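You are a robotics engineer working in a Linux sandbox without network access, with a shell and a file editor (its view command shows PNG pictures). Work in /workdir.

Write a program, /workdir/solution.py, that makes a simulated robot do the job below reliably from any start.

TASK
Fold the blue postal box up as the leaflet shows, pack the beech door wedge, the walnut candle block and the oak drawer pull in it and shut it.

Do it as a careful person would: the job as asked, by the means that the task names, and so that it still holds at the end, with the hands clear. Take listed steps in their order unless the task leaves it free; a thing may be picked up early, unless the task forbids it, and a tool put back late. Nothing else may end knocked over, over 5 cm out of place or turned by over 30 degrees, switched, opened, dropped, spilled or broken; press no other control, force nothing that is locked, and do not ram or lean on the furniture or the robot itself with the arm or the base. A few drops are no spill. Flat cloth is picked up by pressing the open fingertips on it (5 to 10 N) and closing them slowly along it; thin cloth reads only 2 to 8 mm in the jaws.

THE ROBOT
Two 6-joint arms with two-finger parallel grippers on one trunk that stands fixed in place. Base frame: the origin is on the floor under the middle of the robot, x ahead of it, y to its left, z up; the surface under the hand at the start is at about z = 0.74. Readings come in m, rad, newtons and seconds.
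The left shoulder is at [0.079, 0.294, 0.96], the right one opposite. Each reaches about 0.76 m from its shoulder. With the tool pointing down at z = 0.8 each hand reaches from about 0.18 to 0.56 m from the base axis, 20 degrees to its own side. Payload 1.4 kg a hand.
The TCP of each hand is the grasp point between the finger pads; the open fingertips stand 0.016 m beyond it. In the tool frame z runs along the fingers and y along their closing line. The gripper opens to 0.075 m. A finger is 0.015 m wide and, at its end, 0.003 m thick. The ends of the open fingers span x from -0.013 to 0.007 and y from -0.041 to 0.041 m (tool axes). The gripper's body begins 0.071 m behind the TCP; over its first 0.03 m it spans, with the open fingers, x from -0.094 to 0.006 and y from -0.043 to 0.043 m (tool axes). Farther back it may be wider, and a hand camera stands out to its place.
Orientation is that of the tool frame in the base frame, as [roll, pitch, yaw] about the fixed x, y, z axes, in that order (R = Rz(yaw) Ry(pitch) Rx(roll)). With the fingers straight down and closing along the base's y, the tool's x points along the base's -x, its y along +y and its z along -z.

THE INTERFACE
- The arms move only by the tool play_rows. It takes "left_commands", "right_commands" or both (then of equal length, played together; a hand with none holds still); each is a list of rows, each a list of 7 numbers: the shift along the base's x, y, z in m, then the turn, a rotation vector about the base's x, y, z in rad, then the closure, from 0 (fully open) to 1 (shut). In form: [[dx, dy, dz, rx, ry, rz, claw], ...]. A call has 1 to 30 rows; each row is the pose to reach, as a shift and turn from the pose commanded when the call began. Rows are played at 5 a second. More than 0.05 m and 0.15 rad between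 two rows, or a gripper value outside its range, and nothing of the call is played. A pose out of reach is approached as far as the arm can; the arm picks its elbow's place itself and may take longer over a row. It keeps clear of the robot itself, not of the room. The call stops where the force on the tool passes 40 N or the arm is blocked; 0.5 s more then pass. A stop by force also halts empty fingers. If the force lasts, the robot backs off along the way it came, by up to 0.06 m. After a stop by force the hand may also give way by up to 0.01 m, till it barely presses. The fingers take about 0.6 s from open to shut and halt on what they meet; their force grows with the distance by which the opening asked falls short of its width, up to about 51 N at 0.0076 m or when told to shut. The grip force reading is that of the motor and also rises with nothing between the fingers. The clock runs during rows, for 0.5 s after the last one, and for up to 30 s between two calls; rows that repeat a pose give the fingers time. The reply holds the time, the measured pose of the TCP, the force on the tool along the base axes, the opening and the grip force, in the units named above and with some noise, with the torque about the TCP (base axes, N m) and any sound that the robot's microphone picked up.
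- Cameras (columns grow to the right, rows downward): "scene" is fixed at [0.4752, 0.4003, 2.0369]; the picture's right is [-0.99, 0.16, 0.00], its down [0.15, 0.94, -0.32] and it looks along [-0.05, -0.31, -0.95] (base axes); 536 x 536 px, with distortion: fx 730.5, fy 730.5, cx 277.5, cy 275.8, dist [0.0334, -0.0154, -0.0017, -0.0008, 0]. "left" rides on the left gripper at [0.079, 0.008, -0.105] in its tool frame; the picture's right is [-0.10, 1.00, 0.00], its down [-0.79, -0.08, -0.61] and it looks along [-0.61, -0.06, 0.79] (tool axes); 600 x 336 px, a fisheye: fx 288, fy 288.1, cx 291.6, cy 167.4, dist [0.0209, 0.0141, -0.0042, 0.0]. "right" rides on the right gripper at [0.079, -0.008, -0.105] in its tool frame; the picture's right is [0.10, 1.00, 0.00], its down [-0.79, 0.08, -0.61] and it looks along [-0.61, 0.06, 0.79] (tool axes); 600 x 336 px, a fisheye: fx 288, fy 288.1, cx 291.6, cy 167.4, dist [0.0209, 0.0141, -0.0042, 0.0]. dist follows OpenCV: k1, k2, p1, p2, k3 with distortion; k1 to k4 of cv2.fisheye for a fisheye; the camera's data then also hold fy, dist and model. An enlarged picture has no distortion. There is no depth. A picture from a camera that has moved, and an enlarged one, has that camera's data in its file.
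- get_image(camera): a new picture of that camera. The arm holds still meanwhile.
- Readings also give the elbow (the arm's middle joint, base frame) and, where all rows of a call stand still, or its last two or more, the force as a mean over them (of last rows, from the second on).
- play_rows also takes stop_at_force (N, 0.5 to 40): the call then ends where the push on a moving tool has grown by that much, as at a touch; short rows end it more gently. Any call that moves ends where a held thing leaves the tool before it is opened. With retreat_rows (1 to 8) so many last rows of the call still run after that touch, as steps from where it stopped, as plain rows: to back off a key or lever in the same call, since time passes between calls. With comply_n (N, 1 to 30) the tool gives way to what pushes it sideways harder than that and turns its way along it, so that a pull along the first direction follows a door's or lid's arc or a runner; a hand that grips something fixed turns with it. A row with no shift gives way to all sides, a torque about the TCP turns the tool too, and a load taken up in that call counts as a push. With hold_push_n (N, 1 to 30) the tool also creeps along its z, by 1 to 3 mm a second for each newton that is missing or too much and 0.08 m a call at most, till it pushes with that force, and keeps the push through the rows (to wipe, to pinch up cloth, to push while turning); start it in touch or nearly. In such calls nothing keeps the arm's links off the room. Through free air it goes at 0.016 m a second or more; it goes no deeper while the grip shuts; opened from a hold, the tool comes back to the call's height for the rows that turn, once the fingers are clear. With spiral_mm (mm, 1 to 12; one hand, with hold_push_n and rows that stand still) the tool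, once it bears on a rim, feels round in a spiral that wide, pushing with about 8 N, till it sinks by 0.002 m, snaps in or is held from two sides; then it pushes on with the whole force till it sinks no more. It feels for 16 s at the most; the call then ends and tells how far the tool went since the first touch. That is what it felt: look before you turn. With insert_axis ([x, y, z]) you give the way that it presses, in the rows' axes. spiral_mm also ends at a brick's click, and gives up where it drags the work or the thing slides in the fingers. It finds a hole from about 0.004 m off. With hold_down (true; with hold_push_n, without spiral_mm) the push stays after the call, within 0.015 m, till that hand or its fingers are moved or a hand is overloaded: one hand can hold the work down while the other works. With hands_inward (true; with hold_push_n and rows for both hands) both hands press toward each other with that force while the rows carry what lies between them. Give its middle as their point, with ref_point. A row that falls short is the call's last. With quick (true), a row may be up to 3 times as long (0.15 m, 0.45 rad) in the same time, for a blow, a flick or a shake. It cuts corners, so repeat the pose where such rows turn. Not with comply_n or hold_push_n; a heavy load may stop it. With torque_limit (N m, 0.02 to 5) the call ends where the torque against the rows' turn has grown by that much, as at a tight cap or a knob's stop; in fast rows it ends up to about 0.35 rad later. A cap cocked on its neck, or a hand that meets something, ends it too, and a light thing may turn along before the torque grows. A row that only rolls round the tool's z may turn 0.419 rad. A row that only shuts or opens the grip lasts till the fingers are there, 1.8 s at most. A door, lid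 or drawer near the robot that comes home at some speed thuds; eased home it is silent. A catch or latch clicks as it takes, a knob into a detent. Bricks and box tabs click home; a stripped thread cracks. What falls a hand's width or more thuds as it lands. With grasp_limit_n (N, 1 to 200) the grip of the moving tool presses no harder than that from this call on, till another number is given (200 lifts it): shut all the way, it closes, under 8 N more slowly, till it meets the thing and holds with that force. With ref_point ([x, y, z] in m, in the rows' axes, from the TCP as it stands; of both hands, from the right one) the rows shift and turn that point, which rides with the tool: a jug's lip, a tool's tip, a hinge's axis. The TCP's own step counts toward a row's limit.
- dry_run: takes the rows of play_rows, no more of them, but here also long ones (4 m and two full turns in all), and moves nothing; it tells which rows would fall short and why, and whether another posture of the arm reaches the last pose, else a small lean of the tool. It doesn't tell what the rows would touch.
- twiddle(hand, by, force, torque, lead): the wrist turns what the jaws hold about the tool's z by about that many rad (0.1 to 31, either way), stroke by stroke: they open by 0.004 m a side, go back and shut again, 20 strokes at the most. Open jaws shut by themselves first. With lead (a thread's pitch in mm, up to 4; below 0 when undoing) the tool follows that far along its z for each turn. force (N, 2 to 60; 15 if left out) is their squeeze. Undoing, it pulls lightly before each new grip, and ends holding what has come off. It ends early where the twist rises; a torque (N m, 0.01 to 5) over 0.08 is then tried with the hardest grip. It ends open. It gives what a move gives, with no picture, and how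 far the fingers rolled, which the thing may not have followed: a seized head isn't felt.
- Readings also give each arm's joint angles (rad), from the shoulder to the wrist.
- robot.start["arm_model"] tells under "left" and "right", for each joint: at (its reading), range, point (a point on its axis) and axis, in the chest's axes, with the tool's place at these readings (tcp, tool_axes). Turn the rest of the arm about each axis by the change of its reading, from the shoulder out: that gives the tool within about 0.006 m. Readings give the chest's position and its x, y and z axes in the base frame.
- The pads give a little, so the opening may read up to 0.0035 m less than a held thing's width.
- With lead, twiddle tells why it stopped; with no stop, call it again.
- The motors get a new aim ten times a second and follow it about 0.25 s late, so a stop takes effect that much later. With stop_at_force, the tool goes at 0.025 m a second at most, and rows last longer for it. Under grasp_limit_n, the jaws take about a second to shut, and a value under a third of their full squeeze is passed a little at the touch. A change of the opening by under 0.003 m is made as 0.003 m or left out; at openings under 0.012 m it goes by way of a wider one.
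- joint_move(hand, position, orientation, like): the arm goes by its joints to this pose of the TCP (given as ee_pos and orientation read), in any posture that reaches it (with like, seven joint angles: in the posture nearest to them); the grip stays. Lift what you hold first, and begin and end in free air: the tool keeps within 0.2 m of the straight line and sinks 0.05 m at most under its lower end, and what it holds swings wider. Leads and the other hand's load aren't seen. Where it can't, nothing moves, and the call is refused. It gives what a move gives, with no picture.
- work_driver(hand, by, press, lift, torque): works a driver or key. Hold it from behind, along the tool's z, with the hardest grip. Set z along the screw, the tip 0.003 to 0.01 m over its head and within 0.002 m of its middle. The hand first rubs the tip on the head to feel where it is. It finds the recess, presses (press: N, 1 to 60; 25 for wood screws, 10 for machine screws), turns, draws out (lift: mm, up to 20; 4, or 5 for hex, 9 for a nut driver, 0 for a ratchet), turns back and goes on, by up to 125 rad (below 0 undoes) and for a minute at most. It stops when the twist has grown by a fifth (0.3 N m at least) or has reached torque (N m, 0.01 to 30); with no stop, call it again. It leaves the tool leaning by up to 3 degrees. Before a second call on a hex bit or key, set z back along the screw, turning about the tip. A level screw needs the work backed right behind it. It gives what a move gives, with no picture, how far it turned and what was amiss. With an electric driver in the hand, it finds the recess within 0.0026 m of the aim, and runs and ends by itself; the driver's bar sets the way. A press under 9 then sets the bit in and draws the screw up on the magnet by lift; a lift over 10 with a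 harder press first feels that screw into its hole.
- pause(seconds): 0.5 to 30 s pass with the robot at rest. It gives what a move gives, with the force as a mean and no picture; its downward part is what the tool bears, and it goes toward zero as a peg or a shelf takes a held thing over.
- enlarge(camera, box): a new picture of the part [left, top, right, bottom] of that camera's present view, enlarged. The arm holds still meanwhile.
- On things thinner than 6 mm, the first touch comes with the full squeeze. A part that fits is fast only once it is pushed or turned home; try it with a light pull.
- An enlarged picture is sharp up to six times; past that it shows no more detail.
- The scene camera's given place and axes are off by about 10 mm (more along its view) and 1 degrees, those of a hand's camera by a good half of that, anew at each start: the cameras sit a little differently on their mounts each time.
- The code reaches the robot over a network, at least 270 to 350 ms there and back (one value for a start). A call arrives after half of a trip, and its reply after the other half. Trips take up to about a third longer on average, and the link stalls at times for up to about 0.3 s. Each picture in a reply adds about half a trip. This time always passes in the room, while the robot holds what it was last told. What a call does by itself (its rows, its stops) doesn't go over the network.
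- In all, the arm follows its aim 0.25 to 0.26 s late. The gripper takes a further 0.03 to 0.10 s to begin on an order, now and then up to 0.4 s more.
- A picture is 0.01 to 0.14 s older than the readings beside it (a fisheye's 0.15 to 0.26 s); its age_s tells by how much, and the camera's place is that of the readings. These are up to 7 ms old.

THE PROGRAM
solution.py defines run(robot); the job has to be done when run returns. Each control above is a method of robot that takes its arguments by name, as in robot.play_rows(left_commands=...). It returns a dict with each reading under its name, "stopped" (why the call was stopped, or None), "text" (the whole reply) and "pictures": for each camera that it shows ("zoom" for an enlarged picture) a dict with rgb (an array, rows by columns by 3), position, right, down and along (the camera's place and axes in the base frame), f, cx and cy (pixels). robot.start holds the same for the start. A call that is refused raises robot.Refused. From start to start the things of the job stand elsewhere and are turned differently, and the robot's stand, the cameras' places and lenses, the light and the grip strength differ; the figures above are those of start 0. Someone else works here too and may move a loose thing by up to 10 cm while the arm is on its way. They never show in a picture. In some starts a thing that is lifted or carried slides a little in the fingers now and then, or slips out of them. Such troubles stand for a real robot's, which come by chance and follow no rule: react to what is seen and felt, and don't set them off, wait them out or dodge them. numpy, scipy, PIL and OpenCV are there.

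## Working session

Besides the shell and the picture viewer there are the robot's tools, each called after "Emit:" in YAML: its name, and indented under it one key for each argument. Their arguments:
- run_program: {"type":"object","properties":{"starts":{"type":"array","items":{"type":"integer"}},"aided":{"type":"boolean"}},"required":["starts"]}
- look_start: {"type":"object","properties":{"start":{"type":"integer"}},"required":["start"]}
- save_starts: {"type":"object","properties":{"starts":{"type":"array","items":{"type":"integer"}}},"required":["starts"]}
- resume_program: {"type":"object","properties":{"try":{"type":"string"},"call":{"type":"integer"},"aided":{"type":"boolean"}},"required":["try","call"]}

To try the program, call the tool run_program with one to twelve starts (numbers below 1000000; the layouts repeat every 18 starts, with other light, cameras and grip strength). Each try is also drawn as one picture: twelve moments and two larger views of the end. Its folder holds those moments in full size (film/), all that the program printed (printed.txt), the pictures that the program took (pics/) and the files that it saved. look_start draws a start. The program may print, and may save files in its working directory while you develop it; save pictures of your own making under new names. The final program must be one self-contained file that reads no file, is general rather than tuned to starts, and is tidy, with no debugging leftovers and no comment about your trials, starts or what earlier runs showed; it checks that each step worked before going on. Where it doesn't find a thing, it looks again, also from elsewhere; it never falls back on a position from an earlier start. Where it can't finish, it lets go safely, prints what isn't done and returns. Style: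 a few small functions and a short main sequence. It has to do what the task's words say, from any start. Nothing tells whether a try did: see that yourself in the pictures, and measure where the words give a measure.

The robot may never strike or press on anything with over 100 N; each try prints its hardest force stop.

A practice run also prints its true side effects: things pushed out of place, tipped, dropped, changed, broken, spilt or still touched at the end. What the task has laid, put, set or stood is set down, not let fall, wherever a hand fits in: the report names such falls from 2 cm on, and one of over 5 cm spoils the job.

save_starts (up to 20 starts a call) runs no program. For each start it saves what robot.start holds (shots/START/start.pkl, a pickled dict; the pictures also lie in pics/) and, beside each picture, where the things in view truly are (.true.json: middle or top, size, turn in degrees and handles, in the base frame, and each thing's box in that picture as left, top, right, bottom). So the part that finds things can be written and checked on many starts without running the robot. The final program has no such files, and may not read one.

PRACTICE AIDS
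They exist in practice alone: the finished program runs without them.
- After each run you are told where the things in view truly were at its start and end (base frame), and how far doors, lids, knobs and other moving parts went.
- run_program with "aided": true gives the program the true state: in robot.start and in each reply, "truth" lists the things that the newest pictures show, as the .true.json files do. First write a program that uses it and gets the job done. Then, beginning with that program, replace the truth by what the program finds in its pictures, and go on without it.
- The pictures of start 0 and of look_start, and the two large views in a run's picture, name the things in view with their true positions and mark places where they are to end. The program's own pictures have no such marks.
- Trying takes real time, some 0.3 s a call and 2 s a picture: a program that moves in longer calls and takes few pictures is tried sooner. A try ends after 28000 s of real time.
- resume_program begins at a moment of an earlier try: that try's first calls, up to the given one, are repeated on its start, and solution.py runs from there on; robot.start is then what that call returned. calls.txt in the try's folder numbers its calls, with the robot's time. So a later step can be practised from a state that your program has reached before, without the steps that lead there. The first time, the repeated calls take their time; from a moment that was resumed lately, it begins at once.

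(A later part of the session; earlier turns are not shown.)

```bash
cd /workdir; cat src/i_bench.py src/j_setup.py src/n_main.py src/dev.py
```

```text
# ---------------------------------------------------------------- the bench

HOME = np.array([0.4, 0.0])      # where the middle of the blank is best worked on


def grown(block, by):
    return block[0], block[1] - by, block[2] + by


def item_block(name, T):
    return T, SIZES[name] * np.array([-0.5, -0.5, 0]), SIZES[name] * np.array([0.5, 0.5, 1])


class Bench:
    """The hands, and what is known of the things before them."""

    def __init__(self, robot):
        self.hands = Hands(robot)
        self.scene = np.eye(4)           # takes the scene camera's given pose to its true one
        self.box, self.guesses = Box(flat_pose(*TABLE_MIDDLE)), []      # guesses: angles that the next look may find
        self.items, self.packed = {}, {}                                # poses on the table, and in the box
        self.leaflet, self.table, self.mirrors = [], None, [1, -1]
        self.margin = 0.03               # round all things, for as long as the arms' errors aren't known
        self.rng = np.random.default_rng(0)

    def things(self, but=None):
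        blocks = self.leaflet + [item_block(name, T) for name, T in self.items.items() if name != but]
        return [CHEST] + [grown(block, self.margin) for block in blocks]

    def contents(self):
        return [item_block(name, self.box.T @ T) for name, T in self.packed.items()]

    def scene_view(self, points=None, doubt=(0.003, 0.001)):
        """The scene camera's view, enlarged round some points if they are given."""
        picture = self.hands.robot.start["pictures"]["scene"]
        size = np.array(picture["rgb"].shape[1::-1])
        if points is None:
            picture = self.hands.picture("scene")
        else:
            pixels = project(picture, self.scene @ camera_pose(picture), points)
            half = np.clip(np.ptp(pixels, axis=0).max() / 2 + 12, 45, size.min() / 2)
            middle = np.clip((pixels.min(0) + pixels.max(0)) / 2, half, size - half)
            picture = self.hands.enlarged(np.r_[middle - half, middle + half])
        return View(picture, self.scene @ camera_pose(picture), doubt)

    def hand_view(self, arm, doubt=(0.0007, 0.003)):
        self.hands.restate(arm)
        return View(self.hands.picture(arm.side), arm.camera(), doubt)

    def expect(self, name, likely, low, high):
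        """Tells the next look at what angle a crease is likely to rest, and between which ones for sure."""
        self.box.angles[name] = likely
        self.guesses = [{name: angle} for angle in np.arange(low, high, 0.002 / min(depth(name) * len(family(name)), 0.12))]

    def look(self, arm=None):
        """Finds the box's place and angles anew, above all as a hand in free air sees them; gives how far it has moved."""
        views = [self.hand_view(arm)] if arm else []
        views.append(self.scene_view(apply(self.box.T, self.box.corners())))
        box, share = track(views, self.box, self.guesses)
        if share < 0.45:
            views.append(self.scene_view())
            rough = find_box(views, self.box, place_of(self.box.T), [0.15, 0.15, rad(48)])
            box, share = max([(box, share)] + [track(views, rough, self.guesses) for _ in [rough] if rough], key=lambda found: found[1])
        if share < 0.2:
            raise Failed("the box isn't to be seen")
        moved = np.abs(apply(inv(self.box.T) @ box.T, self.box.corners()) - self.box.corners()).max()
        self.box, self.guesses = box, []
        return moved

    def travel(self, poses, widths=None):
        """Takes hands through free air to poses, or to joint angles."""
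        goals = {arm: arm.solve(T)[0] if np.ndim(T) == 2 else T for arm, T in poses.items()}
        self.hands.swing(route(self.hands.arms, goals, widths or {}, self.things(), self.box.blocks(), self.rng), widths)

    def stand_by(self):
        self.travel({arm: standby(arm) for arm in self.hands.arms})

    def let_go(self):
        """Takes both hands back from whatever they touch, and out of the way."""
        for arm in self.hands.arms:
            if arm.tip()[2, 3] < TABLE + 0.12:
                self.hands.grip(arm, arm.width + 0.012, grasp_limit_n=200)
                with suppress(Failed):
                    self.hands.withdraw(arm, HOVER)
        self.stand_by()

    def plan_at(self, T, task):
        """The best plan for a task with the box standing at T."""
        return choose(self.hands.arms, Box(T, self.box.angles), self.things(), self.table, task)

    def places(self):
        """Where the box can slide to in a straight line, and what speaks against each place."""
        here = place_of(self.box.T)
        spots = np.r_[HOME, here[2]] + grid([0.14, 0.27, rad(60)], [0.02, 0.03, rad(12)])
        spots = spots[inside(self.table, apply(flat_pose(*spots.T), self.box.corners(["floor"]))).min(-1) > 0]
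        corners = self.box.corners()
        rim = np.vstack([corners, (corners + np.roll(corners, 1, 0)) / 2])
        clear = gaps((apply(flat_pose(*np.linspace(here + 0 * spots, spots, 7).T), rim), 0), self.things()).min(-1)
        spots = spots[(clear >= np.minimum(clear[:, :1], [0] + [0.015] * 5 + [0.025]) - 0.001).all(1)]
        T = flat_pose(*spots.T)
        astray = np.linalg.norm(apply(T, [0.04 * Y])[:, 0, :2] - HOME, axis=1) + 0.2 * np.abs(T[:, 0, 1])
        return T, 0.025 * np.linalg.norm((spots - here) * [1, 1, 0.2], axis=1) + 0.025 * (astray - astray.min(initial=1))

    def better_place(self, task, room, enough):
        """A place to which the box is worth sliding for a task that has so much room now, or None."""
        places, costs = self.places()
        best = min(room + 0.003, enough) - 0.02 * (room < 0), None
        hope = np.minimum(hopes(self.hands.arms, places, self.table, task.works), 0.014) - costs
        for k in np.argsort(-hope)[:50]:
            if hope[k] < best[0] + 0.002:
                break
            there = self.plan_at(places[k], task).room
            if there > room + 0.002 and min(there, 0.014) - costs[k] > best[0]:
                best = min(there, 0.014) - costs[k], places[k]
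        return best[1]

    def plan(self, task):
        """The best plan for a task, if need be after the box is slid to a better place."""
        task = task._replace(works=[work._replace(cost=work.cost + self.rng.uniform(0, 0.001)) for work in task.works])
        plan = self.plan_at(self.box.T, task)
        for enough in np.minimum(task.enough, [1, 0.001, 0.001]):
            log("plan", task.moving[:1], plan.room, describe(plan))
            if plan.room >= enough or (place := self.better_place(task, plan.room, enough)) is None:
                break
            slide(self, place)
            plan = self.plan_at(self.box.T, task)
        if plan.room < -0.006:
            raise Failed("the hands have no room")
        return plan

    def begin(self, plan, gap=0):
        """Brings the working hand to its start, and has the other one press the card down or keep away."""
        arm, other, first = plan.arm, self.hands.other(plan.arm), plan.work.strokes[0]
        aside = standby(other) if plan.hold is None else backed(self.box.T @ plan.hold, HOVER)
        self.travel({arm: self.box.T @ first.poses[0], other: aside}, {arm: first.widths[0], other: gap})
        if self.look(arm) > 0.03:
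            raise Failed("the box has been moved")
        if plan.hold is not None:
            down = self.box.T @ plan.hold
            self.hands.line(other, [raised(backed(down, 0.004), 0.005), down, down, down], 0.06, push=np.outer([0, -1, -5, -10], Z))

    def do(self, arm, s, **options):
        """Makes a stroke."""
        return self.hands.line(arm, self.box.T @ s.poses, s.speed, s.widths, wrench(s.pushes, self.box.T[:3, :3]), **options)

    def do_both(self, strokes):
        """Takes both hands at once to the ends of their strokes."""
        self.hands.together({arm: (self.box.T @ s.poses[-1], s.widths[-1], wrench(s.pushes[-1], self.box.T[:3, :3]))
                             for arm, s in strokes.items()})

    def place(self, arm, name, side=0):
        """Where a hand's fingertips are in the frame of a crease: their middle, or the inner (-1) or outer (1) one."""
        T = inv(self.box.T @ self.box.crease(name)) @ arm.tip()
        return T[:3, 3] + side * T[:3, 1] * np.sign(T[0, 1]) * arm.width / 2 - corner_drop(T[:3, :3]) * Z

    def end(self, plan):
        """Has the holding hand let go, and looks at what has come of the work."""
        if plan.hold is not None:
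            self.hands.withdraw(self.hands.other(plan.arm), HOVER)
        self.look(plan.arm)


def box_grips(bench):
    """Ways to take the box along, by a wall or by pressing on its floor: the fingertips' pose, opening and push."""
    box, grips = bench.box, []
    turns = [upright(yaw) @ about(1, pitch) for yaw in (np.pi / 2, -np.pi / 2) for pitch in rad([0, 25, -25])]
    for wall in ("side+", "side-"):
        if box.angles[wall] > rad(70):
            grips += [(box.crease(wall) @ pose(R, arc(0.033, box.angles[wall], along)[0]), 0.028, 0, wall)
                      for R in turns for along in (0, 0.04, -0.04)]
    if not grips:
        grips = [(pose(about(2, yaw) @ R, [u, v, CARD + corner_drop(R)]), 0.06, 13, "floor")
                 for R in turns for yaw in rad([0, 45, 90, 135]) for u, v in ((0, 0), (0.04, 0), (-0.04, 0), (0, 0.04))]
    return [(T, width, press) for T, width, press, held in grips
            if gaps(hand_balls(width, box.T @ T), box.blocks(set(PANELS) - {held}) + bench.contents()).min() > 0.001]


def slide(bench, goal):
    """Slides the box to another place."""
    def way():
        return inv(bench.box.T) @ between(bench.box.T, goal, np.linspace(0, 1, 7))
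    works = []
    for grip, width, press in box_grips(bench):
        poses = np.array([raised(grip, 0.05), *(way() @ grip), raised(way()[-1] @ grip, 0.05)])
        works.append(Work([Stroke(poses, np.full(9, width), wrench(np.outer([0] + [-press] * 7 + [0], Z)), 0.08)],
                          None, None, 0.002 * abs(grip[2, 0]), (grip, width, press)))
    plan = bench.plan(Task(works, NAMES, enough=-1))
    hands, arm, (grip, width, press) = bench.hands, plan.arm, plan.work.how
    bench.begin(plan)
    poses = bench.box.T @ way() @ grip
    hands.line(arm, [raised(poses[0], 0.005), poses[0], poses[0]], 0.07, push=np.outer([0, 0.2, 1], -press * Z))
    if not press:
        hands.grip(arm, 0, grasp_limit_n=15)
    bench.box.T = goal
    hands.line(arm, poses, 0.07, push=press * (0.25 * unit(poses[-1, :3, 3] - poses[0, :3, 3] + 0.01 * Z) - Z))
    hands.grip(arm, width, grasp_limit_n=200)
    hands.withdraw(arm, 0.05)
    bench.look(arm)


# ---------------------------------------------------------------- finding everything

def spot(bench, name, view):
    """Looks for an item on the table, and closely at what seems to be it."""
    T = spot_item(view, name)
    if T is None:
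        return False
    close = view if view.picture.get("model") == "fisheye" else bench.scene_view(apply(T, 2 * item_corners(name)))
    T, (match,) = fit_item([close], name, place_of(T), [0.018, 0.018, np.pi])
    log("spot", name, place_of(T), match)
    if match > 0.35:
        bench.items[name] = T
    return match > 0.35


def survey(bench):
    """Finds the blank, the leaflet and the items, with the arms out of the way."""
    view = bench.scene_view()
    bench.leaflet = find_leaflet(view) or bench.leaflet
    blank = find_box([view], Box(np.eye(4))) or find_box([bench.hand_view(arm) for arm in bench.hands.arms], Box(np.eye(4)))
    if blank is None or not bench.leaflet:
        raise Failed("the blank or the leaflet isn't to be seen")
    bench.box = blank
    for name in SIZES:
        spot(bench, name, view)
    feet = apply(bench.leaflet[0][0] @ inv(LEAFLET_FACE), [[x, y, 0] for x in (-0.21, 0.21) for y in (0, 0.15)])
    known = np.vstack([apply(blank.T, 0.8 * blank.corners()), feet, *(apply(T, item_corners(name)) for name, T in bench.items.items())])
    bench.table = find_table(view, known)


def viewpoints(bench, arm):
    """Joint angles from which a hand's camera sees much of the blank, each as unlike those before as can be."""
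    middle = (HOME + bench.box.T[:2, 3]) / 2
    places = np.r_[middle, TABLE + 0.11] + bench.rng.uniform(-1, 1, (2500, 3)) * [0.12, 0.2, 0.035]
    T = pose(leaning(*(bench.rng.uniform(0, 1, (2500, 3)) * [2 * np.pi, 2 * np.pi, 0.75]).T), places)
    q, middles, radii, room = elbow_room(arm, T, JAW, 0 * Z, bench.things(), [])
    other = bench.hands.other(arm)
    room = np.minimum(room, ball_gap((middles[0], radii), arm_balls(other, standby(other), JAW)) - 0.08)
    rim = apply(inv(T @ arm.mount) @ bench.box.T, EDGES[EDGES[:, 6] > 0, :3][::4])
    x, y = np.moveaxis(project(bench.hands.robot.start["pictures"][arm.side], np.eye(4), rim), -1, 0)
    seen = (np.abs(x - 300) < 270) & (y > 20) & (y < np.where(np.abs(x - 300) < 150, 150, 310)) & (rim[..., 2] > 0)
    sight = (seen / np.linalg.norm(rim, axis=-1).clip(0.25)).sum(1) * (room > 0.012)
    q = q[np.argsort(-sight)[:max((sight > 0.5 * sight.max()).sum(), 20)]]
    picked = [0]
    for _ in range(9):
        picked.append((np.abs(q[:, None] - q[picked]) * [2, 2, 2, 1, 1.5, 0.7]).sum(-1).min(1).argmax())
    return [*sorted(q[picked[:7]], key=lambda angles: angles[5]), *q[picked[7:]]]


def tour(bench, arm):
    """Sights of the blank by a hand's camera, and where the fingertips are in its pictures."""
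    other, sights, pictures = bench.hands.other(arm), [], []
    for q in viewpoints(bench, arm):
        bench.travel({arm: q} if pictures else {arm: q, other: standby(other)}, {arm: JAW})
        view = bench.hand_view(arm, (0.02, 0.08))
        pictures.append(view.picture)
        if sight := sight_blank(view, bench.box):
            sights.append((arm.q, arm.way, inv(bench.box.T) @ sight[0], sight[1]))
        if len(sights) == 7:
            break
    if len(sights) < 5:
        raise Failed("a hand's camera doesn't find the blank")
    return sights, pictures[0], fingertip_pixels(arm, pictures)


def blank_in_scene(bench):
    """The blank's pose by the scene camera alone."""
    view = bench.scene_view(apply(bench.box.T, bench.box.corners()), (0.01, 0.02))
    sight = sight_blank(view, bench.box)
    if sight is None:
        raise Failed("the scene camera doesn't find the blank")
    return view.T @ inv(sight[0]) @ bench.box.T


def calibrate(bench):
    """Measures the errors of the arms and the cameras on views of the flat blank."""
    bench.leaflet = find_leaflet(bench.scene_view())
    bench.stand_by()
    survey(bench)
    before = blank_in_scene(bench)
    tours = {arm: tour(bench, arm) for arm in bench.hands.arms}
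    bench.stand_by()
    after = blank_in_scene(bench)
    blank, errors, misfit = fit_arms(tours, place_of(bench.box.T))
    if misfit > 1.5 or np.abs(place_of(inv(before) @ after)).max() > 0.005:
        raise Failed("the views of the blank don't agree")
    bench.hands.left.error, bench.hands.right.error = errors
    bench.scene, bench.margin = blank @ inv(after) @ bench.scene, 0
    survey(bench)
    bench.box = Box(blank)
    bench.look()


# ---------------------------------------------------------------- the job

STEPS = [("finding the things", calibrate),
         ("folding the side walls up", lambda bench: fold_each(bench, ["side+", "side-"], nip_task, nip_up)),
         ("folding the ears in", lambda bench: fold_each(bench, [name for name in NAMES if kind(name) == "ear"], ear_task, fold_ear)),
         ("folding the front wall up", raise_front),
         ("rolling the inner wall in", roll_front),
         ("folding the wings and the flap up", lambda bench: fold_each(bench, ["wing+", "wing-", "flap"], nip_task, nip_up)),
         ("folding the back wall up", raise_back),
         ("packing the three pieces", pack_all),
         ("shutting the lid", shut_lid)]


def attempt(bench, step, tries=4):
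    """Does a step; where it goes wrong, lets go, looks again and starts it over. Tells whether it got done."""
    for k in range(tries):
        try:
            if k:
                bench.let_go()
            if k and step is not calibrate:
                bench.look()
            step(bench)
            return True
        except (Failed, bench.hands.robot.Refused) as trouble:
            print(trouble)
    return False


def run(robot):
    bench = Bench(robot)
    left = list(dropwhile(lambda step: attempt(bench, step[1]), STEPS))
    with suppress(Failed, robot.Refused):
        bench.let_go()
    print("Not done: " + ", ".join(what for what, _ in left) if left else "The box is folded, packed and shut.")


# ---------------------------------------------------------------- DEV
import pickle, time, os, traceback
np.set_printoptions(precision=3, suppress=True, linewidth=220)
_DEV = dict(calls=0, t=0.0, truth={}, last=None, G=None, seen=set(), help=True, dump=True, notes=True, t0=time.time())
def log(*a):
    line = f"[{_DEV['calls']} {_DEV['t']:.0f}s] " + " ".join(f"{x:.3f}" if isinstance(x, float) else str(x) for x in a)
    with open("log.txt", "a") as f: f.write(line + "\n")
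_NAMES = {'right side':'side+','left side':'side-','right front ear':'front ear+','left front ear':'front ear-','right back ear':'back ear+','left back ear':'back ear-',
 'front wall':'front','wall top':'rim','inner wall':'inner','back wall':'back','lid':'lid','lid flap':'flap','right lid wing':'wing+','left lid wing':'wing-'}
class Spy:
    def __init__(s, robot):
        s.r = robot; s.start = robot.start; s.Refused = robot.Refused; s.note(robot.start)
    def note(s, r):
        _DEV['t'] = r.get('t', _DEV['t']); _DEV['last'] = {k: v for k, v in r.items() if k != 'pictures'}
        _DEV['seen'] = set()
        for t in r.get('truth') or []:
            n = t['name'].replace('blue postal box ', ''); n = _NAMES.get(n, n); _DEV['truth'][n] = t; _DEV['seen'].add(n)
    def __getattr__(s, n):
        def f(**k):
            try: r = getattr(s.r, n)(**k)
            except s.Refused as e: _DEV['calls'] += 1; log('REFUSED', n, e); raise
            _DEV['calls'] += 1; s.note(r)
            ex = [l for l in r['text'].split('\n') if not l.startswith(('left', 'right', 't:', 'taken', 'chest', 'stops so')) or 'short' in l]
            if any(ex) and n not in ('enlarge', 'get_image'): log('TEXT', ex)
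            if n == 'joint_move': log('joint_move', k['hand'])
            return r
        return f
def tr(*names):
    T = _DEV['truth']; b = T.get('blue postal box')
    if not b: return ''
    now = {n: round(T[n]['now']) for n in PANELS if n in T}; now['box'] = (*np.round(np.array(b['centre'][:2])*1e3).astype(int).tolist(), b['yaw'], b['tilt'])
    old = _DEV.get('told', {}) if not names else {}; _DEV['told'] = now
    return " ".join(f"{n.replace(' ear','E')}={v}{'' if n in _DEV['seen'] or n == 'box' else '?'}" for n, v in now.items() if v != old.get(n, 0))
def true_box():
    T = _DEV['truth']; b = T['blue postal box']
    ang = {n: rad(T[n]['now']) for n in PANELS if n in T}
    x0 = np.r_[b['centre'][:2], rad(b['yaw'])]
    m = Box(np.eye(4), ang); P = [np.zeros(2)]; Q = [b['centre'][:2]]
    for n in PANELS:
        if n in T and n in _DEV['seen'] and 'pivot' in T[n] and n[:4] != 'wing' and 'ear' not in n and abs(m.crease(n)[2,3]) < .003:
            P.append(m.crease(n)[:2, 3]); Q.append(T[n]['pivot'][:2])
    P = np.c_[np.array(P), np.zeros(len(P))]
    x = least_squares(lambda x: np.r_[(apply(flat_pose(*x), P)[:, :2] - Q).ravel(), (x[2]-x0[2])*.05], x0).x
    return Box(flat_pose(*x), ang)
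def true_items():
    G = np.eye(4) if _DEV['G'] is None else _DEV['G']
    return {n.split()[0]: G @ flat_pose(*t['centre'][:2], rad(t['yaw'])) for n, t in _DEV['truth'].items() if n.split()[0] in SIZES}
def keep(name, B):
    r = B.hands.robot; B.hands.robot = None
    pickle.dump((_DEV, B, {c: r.start['pictures'][c] for c in r.start['pictures']}), open(f"ck_{name}.pkl", "wb")); B.hands.robot = r
    log("CHECKPOINT", name, "call", _DEV['calls'], 'real %.0f' % (time.time() - _DEV['t0']), tr(1))
class _U(pickle.Unpickler):
    def find_class(s, m, n):
        return globals()[n] if n in globals() and isinstance(globals()[n], type) and not m.startswith(('numpy', 'scipy')) else super().find_class(m, n)
def load(path, robot):
    d, B, pics = _U(open(path, "rb")).load(); _DEV.update({k: v for k, v in d.items() if k not in ('help', 'dump', 'notes', 't0')})
    B.hands.robot = Spy(robot); B.hands.robot.start = dict(robot.start, pictures=pics)
    return B
def publish():
    import sys, types
    m = types.ModuleType(Arm.__module__); m.__dict__.update(globals()); sys.modules[Arm.__module__] = m
def describe(plan):
    if plan.arm is None: return ''
    d=lambda T: "p%s cam %.0f lean %.0f to %.0f" % (np.round(T[:3,3]*1e3), np.degrees(azimuth(T[:3,0])), np.degrees(np.arccos(-T[2,2])), np.degrees(azimuth(-T[:3,2])))
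    return plan.arm.side + ' ' + d(plan.work.strokes[0].poses[0]) + ('' if plan.hold is None else ' HOLD ' + d(plan.hold))
def _note(B, arm, s):
    p = apply(inv(B.box.T), arm.tip()[:3, 3])
    if _DEV['notes']: log('  at', np.round(p*1e3).astype(int), 'off', np.round((p - s.poses[-1][:3, 3])*1e3).astype(int), 'w%.0f' % (arm.width*1e3), tr())
_do, _both, _look, _track, _fit_item, _slide, _calibrate = Bench.do, Bench.do_both, Bench.look, track, fit_item, slide, calibrate
def do_(B, arm, s, **k):
    r = _do(B, arm, s, **k); _note(B, arm, s); return r
def both_(B, strokes):
    _both(B, strokes)
    for arm, s in strokes.items(): _note(B, arm, s)
def raw(v): return (v.picture, v.T, v.doubt)
def truth_now():
    if 'blue postal box' not in _DEV['truth'] or _DEV['G'] is None: return None
    b = true_box(); return Box(_DEV['G'] @ b.T, b.angles)
def track(views, box, guesses):
    t = time.process_time(); r = _track(views, box, guesses)
    _DEV['tracked'] = ([raw(v) for v in views], box, guesses, r, time.process_time() - t); return r
def look_(B, arm=None):
    _DEV['seen_any'] = set(); prior = B.box
    try: moved = _look(B, arm)
    finally:
        T = truth_now(); views, box, guesses, (got, share), secs = _DEV.pop('tracked')
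        if _DEV['dump']: pickle.dump((views, box, guesses, T, _DEV['seen'], got, share), open('look_%04d.pkl' % _DEV['calls'], 'wb'))
    if T is None:
        log('look share %.2f moved %.0f' % (share, moved*1e3), ' '.join('%s=%.0f' % (n.replace(' ear','E'), np.degrees(a)) for n, a in B.box.angles.items() if abs(a - _DEV.get('shown', {}).get(n, 0)) > rad(2))); _DEV['shown'] = dict(B.box.angles)
        return moved
    e = place_of(inv(T.T) @ B.box.T); bad = {n: np.degrees(B.box.angles[n] - T.angles[n]) for n in NAMES[1:] if n in _DEV['seen']}
    far = np.abs(e * [1, 1, .1]).max() > .005 or any(abs(v) > (20 if n in ('rim', 'inner') else 8) for n, v in bad.items())
    log('LOOK' if far else 'look', 'share %.2f %.1fs moved %.0f err %.1f %.1f %.1f' % (share, secs, moved*1e3, e[0]*1e3, e[1]*1e3, np.degrees(e[2])),
        ' '.join('%s%+.0f' % (n.replace(' ear','E')+':', v) for n, v in bad.items() if abs(v) > (8 if n in ('rim', 'inner') else 2.5)), '|', tr())
    if far and _DEV['help']:
        B.box = Box(T.T, B.box.angles | {n: T.angles[n] for n in bad})
        moved = np.abs(apply(inv(prior.T) @ T.T, prior.corners()) - prior.corners()).max()
    return moved
def fit_item(views, name, middle, span, taken=()):
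    r = _fit_item(views, name, middle, span, taken); T = true_items().get(name)
    if _DEV['G'] is not None and (len(views) > 1 or views[0].picture['f'] > 1000):
        if _DEV['dump']: pickle.dump(([raw(v) for v in views], name, middle, span, taken, T, r), open('item_%04d.pkl' % _DEV['calls'], 'wb'))
        if T is not None: log('   item err', name, np.round(place_of(inv(T) @ r[0]) * [1e3, 1e3, 57.3]), [(t['centre'][2], t.get('tilt')) for n, t in _DEV['truth'].items() if n.startswith(name)])
    return r
def slide(B, goal):
    log('SLIDE from', place_of(B.box.T) * [1, 1, 57.3], 'to', place_of(goal) * [1, 1, 57.3]); _DEV['slides'] = _DEV.get('slides', 0) + 1
    _slide(B, goal); log('slid', place_of(inv(goal) @ B.box.T) * [1e3, 1e3, 57.3])
Bench.do, Bench.do_both, Bench.look = do_, both_, look_
_print = print
def print(*a): log('PRINT', *a)
def steps(B, first, last=99):
    for k, (what, step) in list(enumerate(STEPS))[first:last + 1]:
        log('STEP', k, what)
        if not attempt(B, step): log('FAILED', what); return False
        if k == 0 and 'blue postal box' in _DEV['truth']:
            _DEV['G'] = B.box.T @ inv(true_box().T); log('G', place_of(inv(true_box().T) @ B.box.T) * [1e3, 1e3, 57.3], {n: np.round(place_of(inv(true_items().get(n, T)) @ T) * [1e3, 1e3, 57.3]) for n, T in B.items.items()})
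        keep(str(k), B)
    if last > 8: B.let_go(); B.hands.picture('scene'); log('DONE', tr(1))
    return True
def run(robot):
    publish()
    try: main(robot)
    except Exception: log(traceback.format_exc()); _print(traceback.format_exc()[-400:])
def why(arm, T, width, push, things, panels):
    q, margin = arm.solve(T); aim = q + arm.strain(q, push)
    balls, aimed = arm_balls(arm, q, width), arm_balls(arm, aim, width)
    lim = np.minimum(q - arm.range[:, 0], arm.range[:, 1] - q)
    parts = dict(joint=(np.minimum.reduce([margin, arm.margin(aim), 2.25 - q[..., 2]]) - .03) / 10, card=np.minimum(gaps(balls, panels), over_table(balls))[..., TIPS:].min(-1) + .004,
        things=gaps(balls, things).min(-1) - .008, chest=gaps(aimed, [CHEST]).min(-1) - .008, give=(0.135 - np.linalg.norm(aimed[0][..., 0, :] - balls[0][..., 0, :], axis=-1)) / 2)
    k = min(parts, key=lambda k: parts[k].min()); i = parts[k].argmin()
    return '%s %.0f@%d%s' % (k, parts[k].min() * 1e3, i, ' j%d' % (lim[i].argmin() + 1 if lim[i].min() < .2 else 0) if k == 'joint' else '')
def whys(B, task, T=None, top=6):
    box = Box(B.box.T if T is None else T, B.box.angles); poses, widths, pushes = joined(task.works); out = []
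    for arm in B.hands.arms:
        for k, w in enumerate(task.works):
            out.append((why(arm, box.T @ poses[k], widths[k], wrench(pushes[k], box.T[:3, :3]), B.things(), box.blocks(set(PANELS) - set(task.moving))), arm.side[0], k))
    return sorted(out, key=lambda o: -float(o[0].split()[1].split('@')[0]))[:top]
```

```bash
cd /workdir; cat src/k_fold.py
```

```text
# ---------------------------------------------------------------- side walls, wings and flap

# For each kind of panel: how far it is bent (degrees), for how long (s), and at what angle it must rest at least.
FOLDS = {"side": (150, 12, 77), "ear": (165, 4, 79), "wing": (165, 5, 92), "flap": (100, 0.5, 42)}


def kind(name):
    return name.strip("+-").split()[-1]


def sprung(angle):
    """Where a crease comes to rest that was bent so far."""
    return 0.57 * (angle - rad(12))


def fold_each(bench, names, task_of, fold):
    """Folds panels till they stay up, always the one within the best reach first."""
    for _ in range(3 * len(names)):
        names = [name for name in names if bench.box.angles[name] < rad(FOLDS[kind(name)][2])]
        if not names:
            return
        tasks = [task_of(bench.box, name) for name in names]
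        fold(bench, bench.plan(max(tasks, key=lambda task: bench.plan_at(bench.box.T, task).room)))
    raise Failed("a panel doesn't stay up")


class Nip:
    """The jaws stand across a crease: the inner finger pins the card, the outer one takes the panel up and over."""

    def __init__(self, name, yaw, pitch, along):
        self.name, self.yaw, self.pitch, self.along = name, yaw, pitch, along

    def stroke(self, box, back, rolls, widths, press=0, lift=0, inward=0, height=0, squeeze=0, speed=0.05):
        """The inner finger stands so far back from the crease, and the hand rolls about its tip."""
        rolls, widths, press, lift, inward, height = np.broadcast_arrays(*map(np.atleast_1d, (rolls, widths, press, lift, inward, height)))
        none = np.zeros(len(rolls))
        R = leaning(self.yaw + none, np.pi + none, rolls) @ about(1, self.pitch)
        points = np.c_[none - back, none + self.along, CARD / 2 + height + corner_drop(R) + 0.002 * np.sin(rolls).clip(0)]
        pushes = np.c_[-inward, none, lift - press, none, -(press + lift) * widths / 2 * np.cos(rolls), none]
        return stroke(box.crease(self.name), R, points, widths, pushes, speed, -X)._replace(widths=widths - squeeze)


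def nip_task(box, name):
    middle, aside = (0.225 * box.crease(name)[1, 1], 0.02) if kind(name) == "wing" else (0, 0.04)
    nips = [Nip(name, yaw, pitch, middle + along) for along in (0, aside, -aside) for yaw in (np.pi / 2, -np.pi / 2)
            for pitch in rad([0, 15, -15, 30, -30])]
    return Task([Work([n.stroke(box, 0.025, 0, JAW, height=0.055), n.stroke(box, 0.025, rad([0, 30, 15]), [0.07, 0.06, 0.02], 20, 5)],
                      None, None, abs(n.pitch) / 140, n) for n in nips], [name])


def nip_over(bench, arm, nip, back, roll):
    """Shuts the jaws on a raised panel till it is bent as far as its kind needs, and keeps it so."""
    bend, dwell, _ = FOLDS[kind(nip.name)]
    bend = rad(bend)
    last = max(back * np.cos(roll) + depth(nip.name) * np.cos(bend - roll) + 0.0015, back * np.sin(bend) / np.sin(bend - roll))
    widths = np.linspace(arm.width, min(last, arm.width), 5)[1:]
    rolls = np.interp(widths, [back, back + 0.02], [roll, roll if roll > 0.5 else roll / 2])
    bench.do(arm, nip.stroke(bench.box, back, rolls, widths, 24, inward=3, speed=0.02))
    bench.hands.wait(dwell)
    bench.box.angles[nip.name] = sprung(bend)


def nip_once(bench, arm, nip):
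    """Bends a panel a stage further: first by friction at its edge, then from below."""
    box, r, rest = bench.box, depth(nip.name), bench.box.angles[nip.name]
    flat, tilt = rest < rad(4), rad(-2.5)
    back, inward = min(JAW - r * np.cos(rest) - 0.005, r + 0.004), 8 if flat else 6
    edge, roll = back + r * np.cos(rest), np.arctan2(0.013, back)
    bench.expect(nip.name, 2 * rest + rad(8), rest - rad(6), rad(112))
    bench.do(arm, chain(nip.stroke(box, back, tilt, JAW, height=[0.012, 0.005]),
                        nip.stroke(box, back, tilt, JAW, [3, 10, 21], [-1, -3, -3]),
                        nip.stroke(box, back, tilt, edge, 26, -3 * flat, np.linspace(2, inward, 4), squeeze=0.012)),
             grasp_limit_n=20 if flat else 15)
    under = not flat
    if arm.width > edge - 0.008 and rest < rad(45):
        rolls = np.linspace(0, 5.8 * r if flat else rad(30), 4)
        widths = back * np.cos(rolls) + r * np.cos(np.arcsin(np.minimum(np.sin(rest) + back / r * np.sin(rolls), 0.8)))
        bench.do(arm, nip.stroke(box, back, rolls, widths, 29, [2, 5, 4, 4], inward, squeeze=0.011, speed=0.03))
        back, roll = -bench.place(arm, nip.name, -1)[0], rolls[-1]
        under = under and arm.width < widths[-1] - 0.008 and back > 0.018
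    if under:
        nip_over(bench, arm, nip, back, roll)
    back, widths = -bench.place(arm, nip.name, -1)[0], np.minimum(arm.width + np.array([0.005, 0.03, JAW, JAW]), JAW)
    bench.do(arm, chain(nip.stroke(box, back, roll * np.array([1, 1, 0.5, 0]), widths, [24, 15, 10, 2]),
                        nip.stroke(box, back, 0, JAW, height=[0.004, 0.025])))
    bench.look(arm)


def nip_up(bench, plan):
    """Raises a panel with one hand, till it stays up."""
    arm, nip = plan.arm, plan.work.how
    bench.begin(plan)
    for _ in range(7):
        if bench.box.angles[nip.name] < rad(FOLDS[kind(nip.name)][2]):
            nip_once(bench, arm, nip)
    bench.hands.line(arm, [raised(arm.tip(arm.goal), 0.035)], grasp_limit_n=200)


# ---------------------------------------------------------------- the ears

class Ear:
    """The jaws stand astride an ear and turn with it about its crease, up to the angle last."""

    def __init__(self, name, flip, lean, last):
        self.name, self.flip, self.lean, self.last = name, flip, lean, last

    def stroke(self, box, angles, width, height=0.032):
        frame = box.folded({"side" + self.name[-1]: np.pi / 2}).crease(self.name)
        out = arc(1, angles) @ frame[:3, :3].T
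        yaw = azimuth(out * self.flip)
        points = frame[:3, 3] * [1, 1, 0] + (0.039 + 0.005 * self.flip) * out + np.multiply.outer(height + 0 * yaw, Z)
        return Stroke(pose(upright(yaw) @ about(1, -(heading(yaw) @ self.lean)), points), width + 0 * yaw, wrench(0 * points), 0.07)


def ear_task(box, name):
    side, end = 1 if name[-1] == "+" else -1, 1 if name[0] == "b" else -1
    holds = presses([[u, v, CARD] for u, v in ((-0.03 * side, -0.04 * end), (0, -0.11 * end), (0.05, -0.17), (-0.05, -0.17),
                                               (0.06, 0.18), (-0.06, 0.18), (0.06, 0.27), (-0.06, 0.27))])
    start, until = box.angles[name], rad(FOLDS["ear"][0])
    ears = [Ear(name, flip, lean, last) for last in (until, rad(125), rad(95)) if last > min(1.75 * start + 0.3, until - 0.01)
            for flip in (1, -1) for lean in (0 * X, 0.3 * X, -0.3 * X, 0.3 * Y, -0.3 * Y)]
    return Task([Work([ear.stroke(box, [start] * 2, 0.03, np.array([0.075, 0.032])), ear.stroke(box, np.linspace(start, ear.last, 7), 0.004),
                       ear.stroke(box, sprung(ear.last), 0.02, 0.075)], holds, -10 * Z,
                      0.012 * (ear.last < until) + 0.004 * (until - ear.last) + 0.005 * np.linalg.norm(ear.lean), ear) for ear in ears],
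                [name], [{name: angle} for angle in rad([45, 90, 135])])


def fold_ear(bench, plan):
    arm, ear = plan.arm, plan.work.how
    bench.begin(plan)
    box, start, rest = bench.box, bench.box.angles[ear.name], sprung(ear.last)
    bench.expect(ear.name, rest, start - rad(6), rad(112))
    bench.do(arm, ear.stroke(box, [start] * 2, 0.03, np.array([0.05, 0.032])))
    bench.hands.grip(arm, 0.0035)
    bench.do(arm, ear.stroke(box, np.linspace(start, ear.last, 12), 0.0035))
    bench.hands.wait(FOLDS["ear"][1])
    bench.do(arm, chain(ear.stroke(box, np.linspace(ear.last, rest, 6), np.linspace(0.008, 0.016, 6)), ear.stroke(box, rest, 0.02, 0.075)))
    bench.end(plan)


# ---------------------------------------------------------------- raising the front wall

class Pad:
    """The pad of the outer finger at the far edge of the front wall's panels, in the frame of that wall's crease."""
    r, lift, press, until = 0.1068, 2.6, 12, rad(80)

    def __init__(self, R, along):
        self.R, self.along = R, along * Y

    def stroke(self, box, points, pushes=(0, 0, 0), speed=0.06):
        return stroke(box.crease("front"), self.R, points + self.along + corner_drop(self.R) * Z, 0.04, pushes, speed, X)

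    def beside(self, *heights):
        return (self.r + 0.007) * X + np.outer(np.array(heights) - CARD / 2, Z)

    def lifting(self, box):
        """Lands beside the flat panels, presses on their edge and takes it up by friction."""
        up = rad([2, 10, 25, 45])
        pushes = arc(-self.press * np.array([1, 1, 0.7, 0.4]), 0.9 * up) + arc(self.lift * np.array([0.3, 0.8, 1, 1]), 0.9 * up + np.pi / 2)
        return [self.stroke(box, self.beside(0.015, 0.004, 0, 0), np.outer([0, 0, -3, -4], Z), 0.05),
                self.stroke(box, self.beside(0, 0, 0) - 0.007 * X, [[-4, 0, -3], [-8, 0, -3], [-self.press, 0, -2]], 0.02),
                self.stroke(box, arc(self.r - 0.003, up) - CARD / 2 * Z, pushes, 0.04), self.stroke(box, self.beside(0.04))]

    def entering(self, box):
        """Gets under the raised edge."""
        return [self.stroke(box, self.beside(0.03, 0.003, 0.001), speed=0.06),
                self.stroke(box, self.beside(0.001, 0.001) - 0.007 * X, np.outer([-2, -self.lift - 1], X), 0.03)]

    def behind(self, angles):
        """Where the pad's end is with the wall at these angles."""
        angles = np.atleast_1d(angles)
        high = ramp(angles, rad(60), rad(90))
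        sink = (1 - high) * np.interp(angles, rad([0, 10, 60]), [0, 0.006, 0.009])
        return arc(self.r - 0.009 * high, angles) + arc(CARD / 2, angles - np.pi / 2) - np.outer(sink, Z)

    def bending(self, box, angles, offset=0):
        angles = np.atleast_1d(angles)
        inward, onward = np.interp(angles, rad([10, 30, 55, 75]), [1.3, 1, 0.4, 0]), np.interp(angles, rad([35, 80]), [1.1, 0.7])
        return self.stroke(box, self.behind(angles) + offset, self.lift * (arc(-inward, angles) + arc(onward, angles + np.pi / 2)))

    def leaving(self, box):
        back = self.behind(np.linspace(self.until, 0.5 * self.until, 5) - rad(10))
        return self.stroke(box, np.vstack([back, back[-1] * X + (self.r + 0.025) * Z]), speed=0.08)


def front_task(box):
    frame, works = box.crease("front"), []
    for along in (0, 0.018, -0.018):
        holds = presses(apply(frame, [[-back, along + aside, CARD / 2] for back in (0.085, 0.11) for aside in (0, 0.018, -0.018)]))
        for yaw in (np.pi / 2, -np.pi / 2):
            for pitch in rad([0, 15, -15, 30, -30]):
                pad = Pad(leaning(yaw, 0, rad(5)) @ about(1, pitch), along)
                strokes = [pad.stroke(box, pad.beside(0.05)), pad.lifting(box)[2], pad.bending(box, rad([60, 80])), pad.leaving(box)]
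                works.append(Work(strokes, holds, 0.6 * pad.press * frame[:3, 0] - 20 * Z, abs(pitch) / 140, pad))
    return Task(works, family("front"), [{"front": angle} for angle in rad([45, 60, 80])])


def break_front(bench, arm, pad):
    """Breaks the front wall's crease, so that a fingertip fits under the far edge."""
    for _ in range(5):
        if bench.box.angles["front"] > rad(5):
            return
        bench.expect("front", rad(10), rad(-2), rad(25))
        for s in pad.lifting(bench.box):
            bench.do(arm, s, hold=20)
        bench.look(arm)
    raise Failed("the front wall doesn't come up")


def raise_front(bench):
    """Bends the front wall up till it stays well off the table."""
    if bench.box.angles["front"] > rad(25):
        return
    plan = bench.plan(front_task(bench.box))
    arm, pad = plan.arm, plan.work.how
    bench.begin(plan)
    break_front(bench, arm, pad)
    offset, angle = np.zeros(3), bench.box.angles["front"]
    bench.expect("front", sprung(pad.until), rad(-2), rad(55))
    for s in pad.entering(bench.box):
        bench.do(arm, s, hold=HOLD)
    while angle < pad.until:
        angle = min(angle + rad(19), pad.until)
        bench.do(arm, pad.bending(bench.box, angle, offset), hold=HOLD)
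        offset += 0.5 * (pad.behind(angle)[0] - bench.place(arm, "front", 1)) * [1, 0, 1]
    bench.do(arm, pad.leaving(bench.box), hold=10)
    bench.end(plan)
    if bench.box.angles["front"] < rad(25):
        raise Failed("the front wall doesn't stay up")


# ---------------------------------------------------------------- rolling the inner wall over the ears

ROLLED = {name: rad(angle) for name, angle in (("front", 90), ("rim", 77), ("inner", 102), ("side+", 88), ("side-", 88),
                                               ("front ear+", 90), ("front ear-", 90))}


class Roller:
    """The inner finger, which raises the front wall and rolls its top over the ears; the outer one backs the wall."""

    def __init__(self, R):
        self.R = R

    def stroke(self, box, points, widths=0.045, pushes=(0, 0, 0), speed=0.06, side=-X):
        return stroke(box.crease("front"), self.R, points + corner_drop(self.R) * Z, widths, pushes, speed, side)

    def centred(self, box, points, widths, pushes=(0, 0, 0), speed=0.06):
        return self.stroke(box, np.array(points), widths, pushes, speed, 0 * X)

    def on_top(self, bends, front=np.pi / 2):
        """Where the finger is with the inner wall turned so far from the front wall."""
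        bends = np.atleast_1d(bends)
        back = np.outer(np.interp(bends, rad([60, 120]), [0.003, 0]), X)
        return arc(0.0508, front) + arc(0.0069, front + bends / 2) + arc(0.031, front + bends) + arc(CARD / 2, front + bends - np.pi / 2) + back

    def raising(self, box):
        """Comes down behind the wall and pushes it upright."""
        front, bend = box.angles["front"], box.angles["rim"] + box.angles["inner"]
        angles = np.linspace(front, np.pi / 2, 4)
        if bend < rad(25):
            points, start = arc(0.107, angles) + [0.006, 0, -0.018], [[0.014, 0, 0.038], [0.014, 0, 0]]
        else:
            points, start = self.on_top(bend + 0 * angles, angles), [[0.025, 0, 0.04], [0.018, 0, 0.004]]
        return self.stroke(box, np.vstack([points[0] + start, points]), pushes=np.vstack([0 * X, 0 * X, arc(1.5, angles + np.pi / 2)]))

    def rolling(self, box, bends, offset=0):
        bends = np.atleast_1d(bends)
        points = self.on_top(bends)
        pushes = arc(-np.interp(bends, rad([30, 70]), [7, 5]), bends) - np.outer(np.interp(bends, rad([0, 50]), [3, 0]), Z)
        pushes[:, 0] = np.minimum(pushes[:, 0], 0)
        widths = np.interp(bends, rad([95, 115]), [0.012, 0.002]) - points[:, 0]
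        return self.stroke(box, points + offset, np.where(bends < rad(80), 0.05, widths), pushes)

    def pinching(self, box):
        """Slides down the doubled wall and lets go slowly, so that the tabs drop into the mouths of their slots."""
        high, low = [-0.0035, 0, 0.02], [-0.0035, 0, 0.008]
        return [self.centred(box, [high] * 2, 0.004), self.centred(box, [high, low, low], 0.008, -8 * Z, 0.03),
                self.centred(box, [low] * 2, 0.0115), self.centred(box, [low] * 2, 0.015)]

    def pressing(self, box, along, force):
        top = np.array([-0.006, along, 0.054])
        return self.centred(box, top + np.outer([0.012, 0, 0, 0, 0, 0.012], Z), 0.003, np.outer([0, 2, force, force, 0, 0], -Z))


def roll_task(box):
    holds = presses([[u, v, CARD] for v in (0.05, 0.11, 0.18, 0.26) for u in (0, 0.02, -0.02)])
    rollers = [Roller(upright(yaw) @ about(1, pitch)) for yaw in (np.pi / 2, -np.pi / 2) for pitch in rad([0, 15, -15, 30, -30])]
    return Task([Work([roller.raising(box), roller.rolling(box, rad([10, 60, 100, 175]))], holds, np.array([0, -4.2, -HOLD]),
                      abs(roller.R[2, 0]) / 140, roller) for roller in rollers],
                family("front"), [{"front": a, "rim": b, "inner": b} for a, b in rad([[45, 0], [90, 0], [90, 25], [90, 50]])])


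def roll_over(bench, arm, roller):
    """Turns the inner wall down over the ears and pinches it upright."""
    box, bends = bench.box, rad(np.arange(181))
    offset, bend = np.zeros(3), box.angles["rim"] + box.angles["inner"]
    bench.do(arm, roller.raising(box), hold=HOLD)
    bench.guesses = [ROLLED] + [{"front": f, "rim": b, "inner": b} for f in rad(np.arange(36, 62, 3)) for b in rad(np.arange(0, 58, 3))]
    for _ in range(14):
        goal = min(bend + rad(25), rad(160))
        bench.do(arm, roller.rolling(box, goal, offset), hold=HOLD)
        place = bench.place(arm, "front", -1) * [1, 0, 1]
        offset += 0.5 * (roller.on_top(goal)[0] - place)
        bend = bends[np.linalg.norm(roller.on_top(bends) - place, axis=1).argmin()]
        log("   bend", np.degrees(bend), "offset", offset * 1e3)
        if bend > rad(135):
            break
    bench.hands.grip(arm, 0.004)
    for s in roller.pinching(box):
        bench.do(arm, s, hold=10)
    wall = bench.place(arm, "front")
    bench.do(arm, roller.centred(box, [wall, wall * [1, 1, 0] + 0.075 * Z], 0.018), hold=10)
    bench.box = box.folded({name: ROLLED[name] for name in ("front", "rim", "inner")})
    bench.look(arm)


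def roll_front(bench):
    """Rolls the front wall's top over the ears, and presses on it till both tabs have clicked home."""
    plan = bench.plan(roll_task(bench.box))
    arm, roller = plan.arm, plan.work.how
    bench.begin(plan)
    if bench.box.angles["front"] < rad(80):
        bench.hands.clicks = 0
        roll_over(bench, arm, roller)
    for along, force in ((0, 16), (0.045, 24), (-0.045, 24), (0, 30)):
        if bench.hands.clicks < 2 and bench.box.angles["front"] > rad(80):
            bench.do(arm, roller.pressing(bench.box, along, force), hold=10)
    bench.end(plan)
    if bench.hands.clicks < 2:
        raise Failed("the inner wall's tabs don't click home")
```

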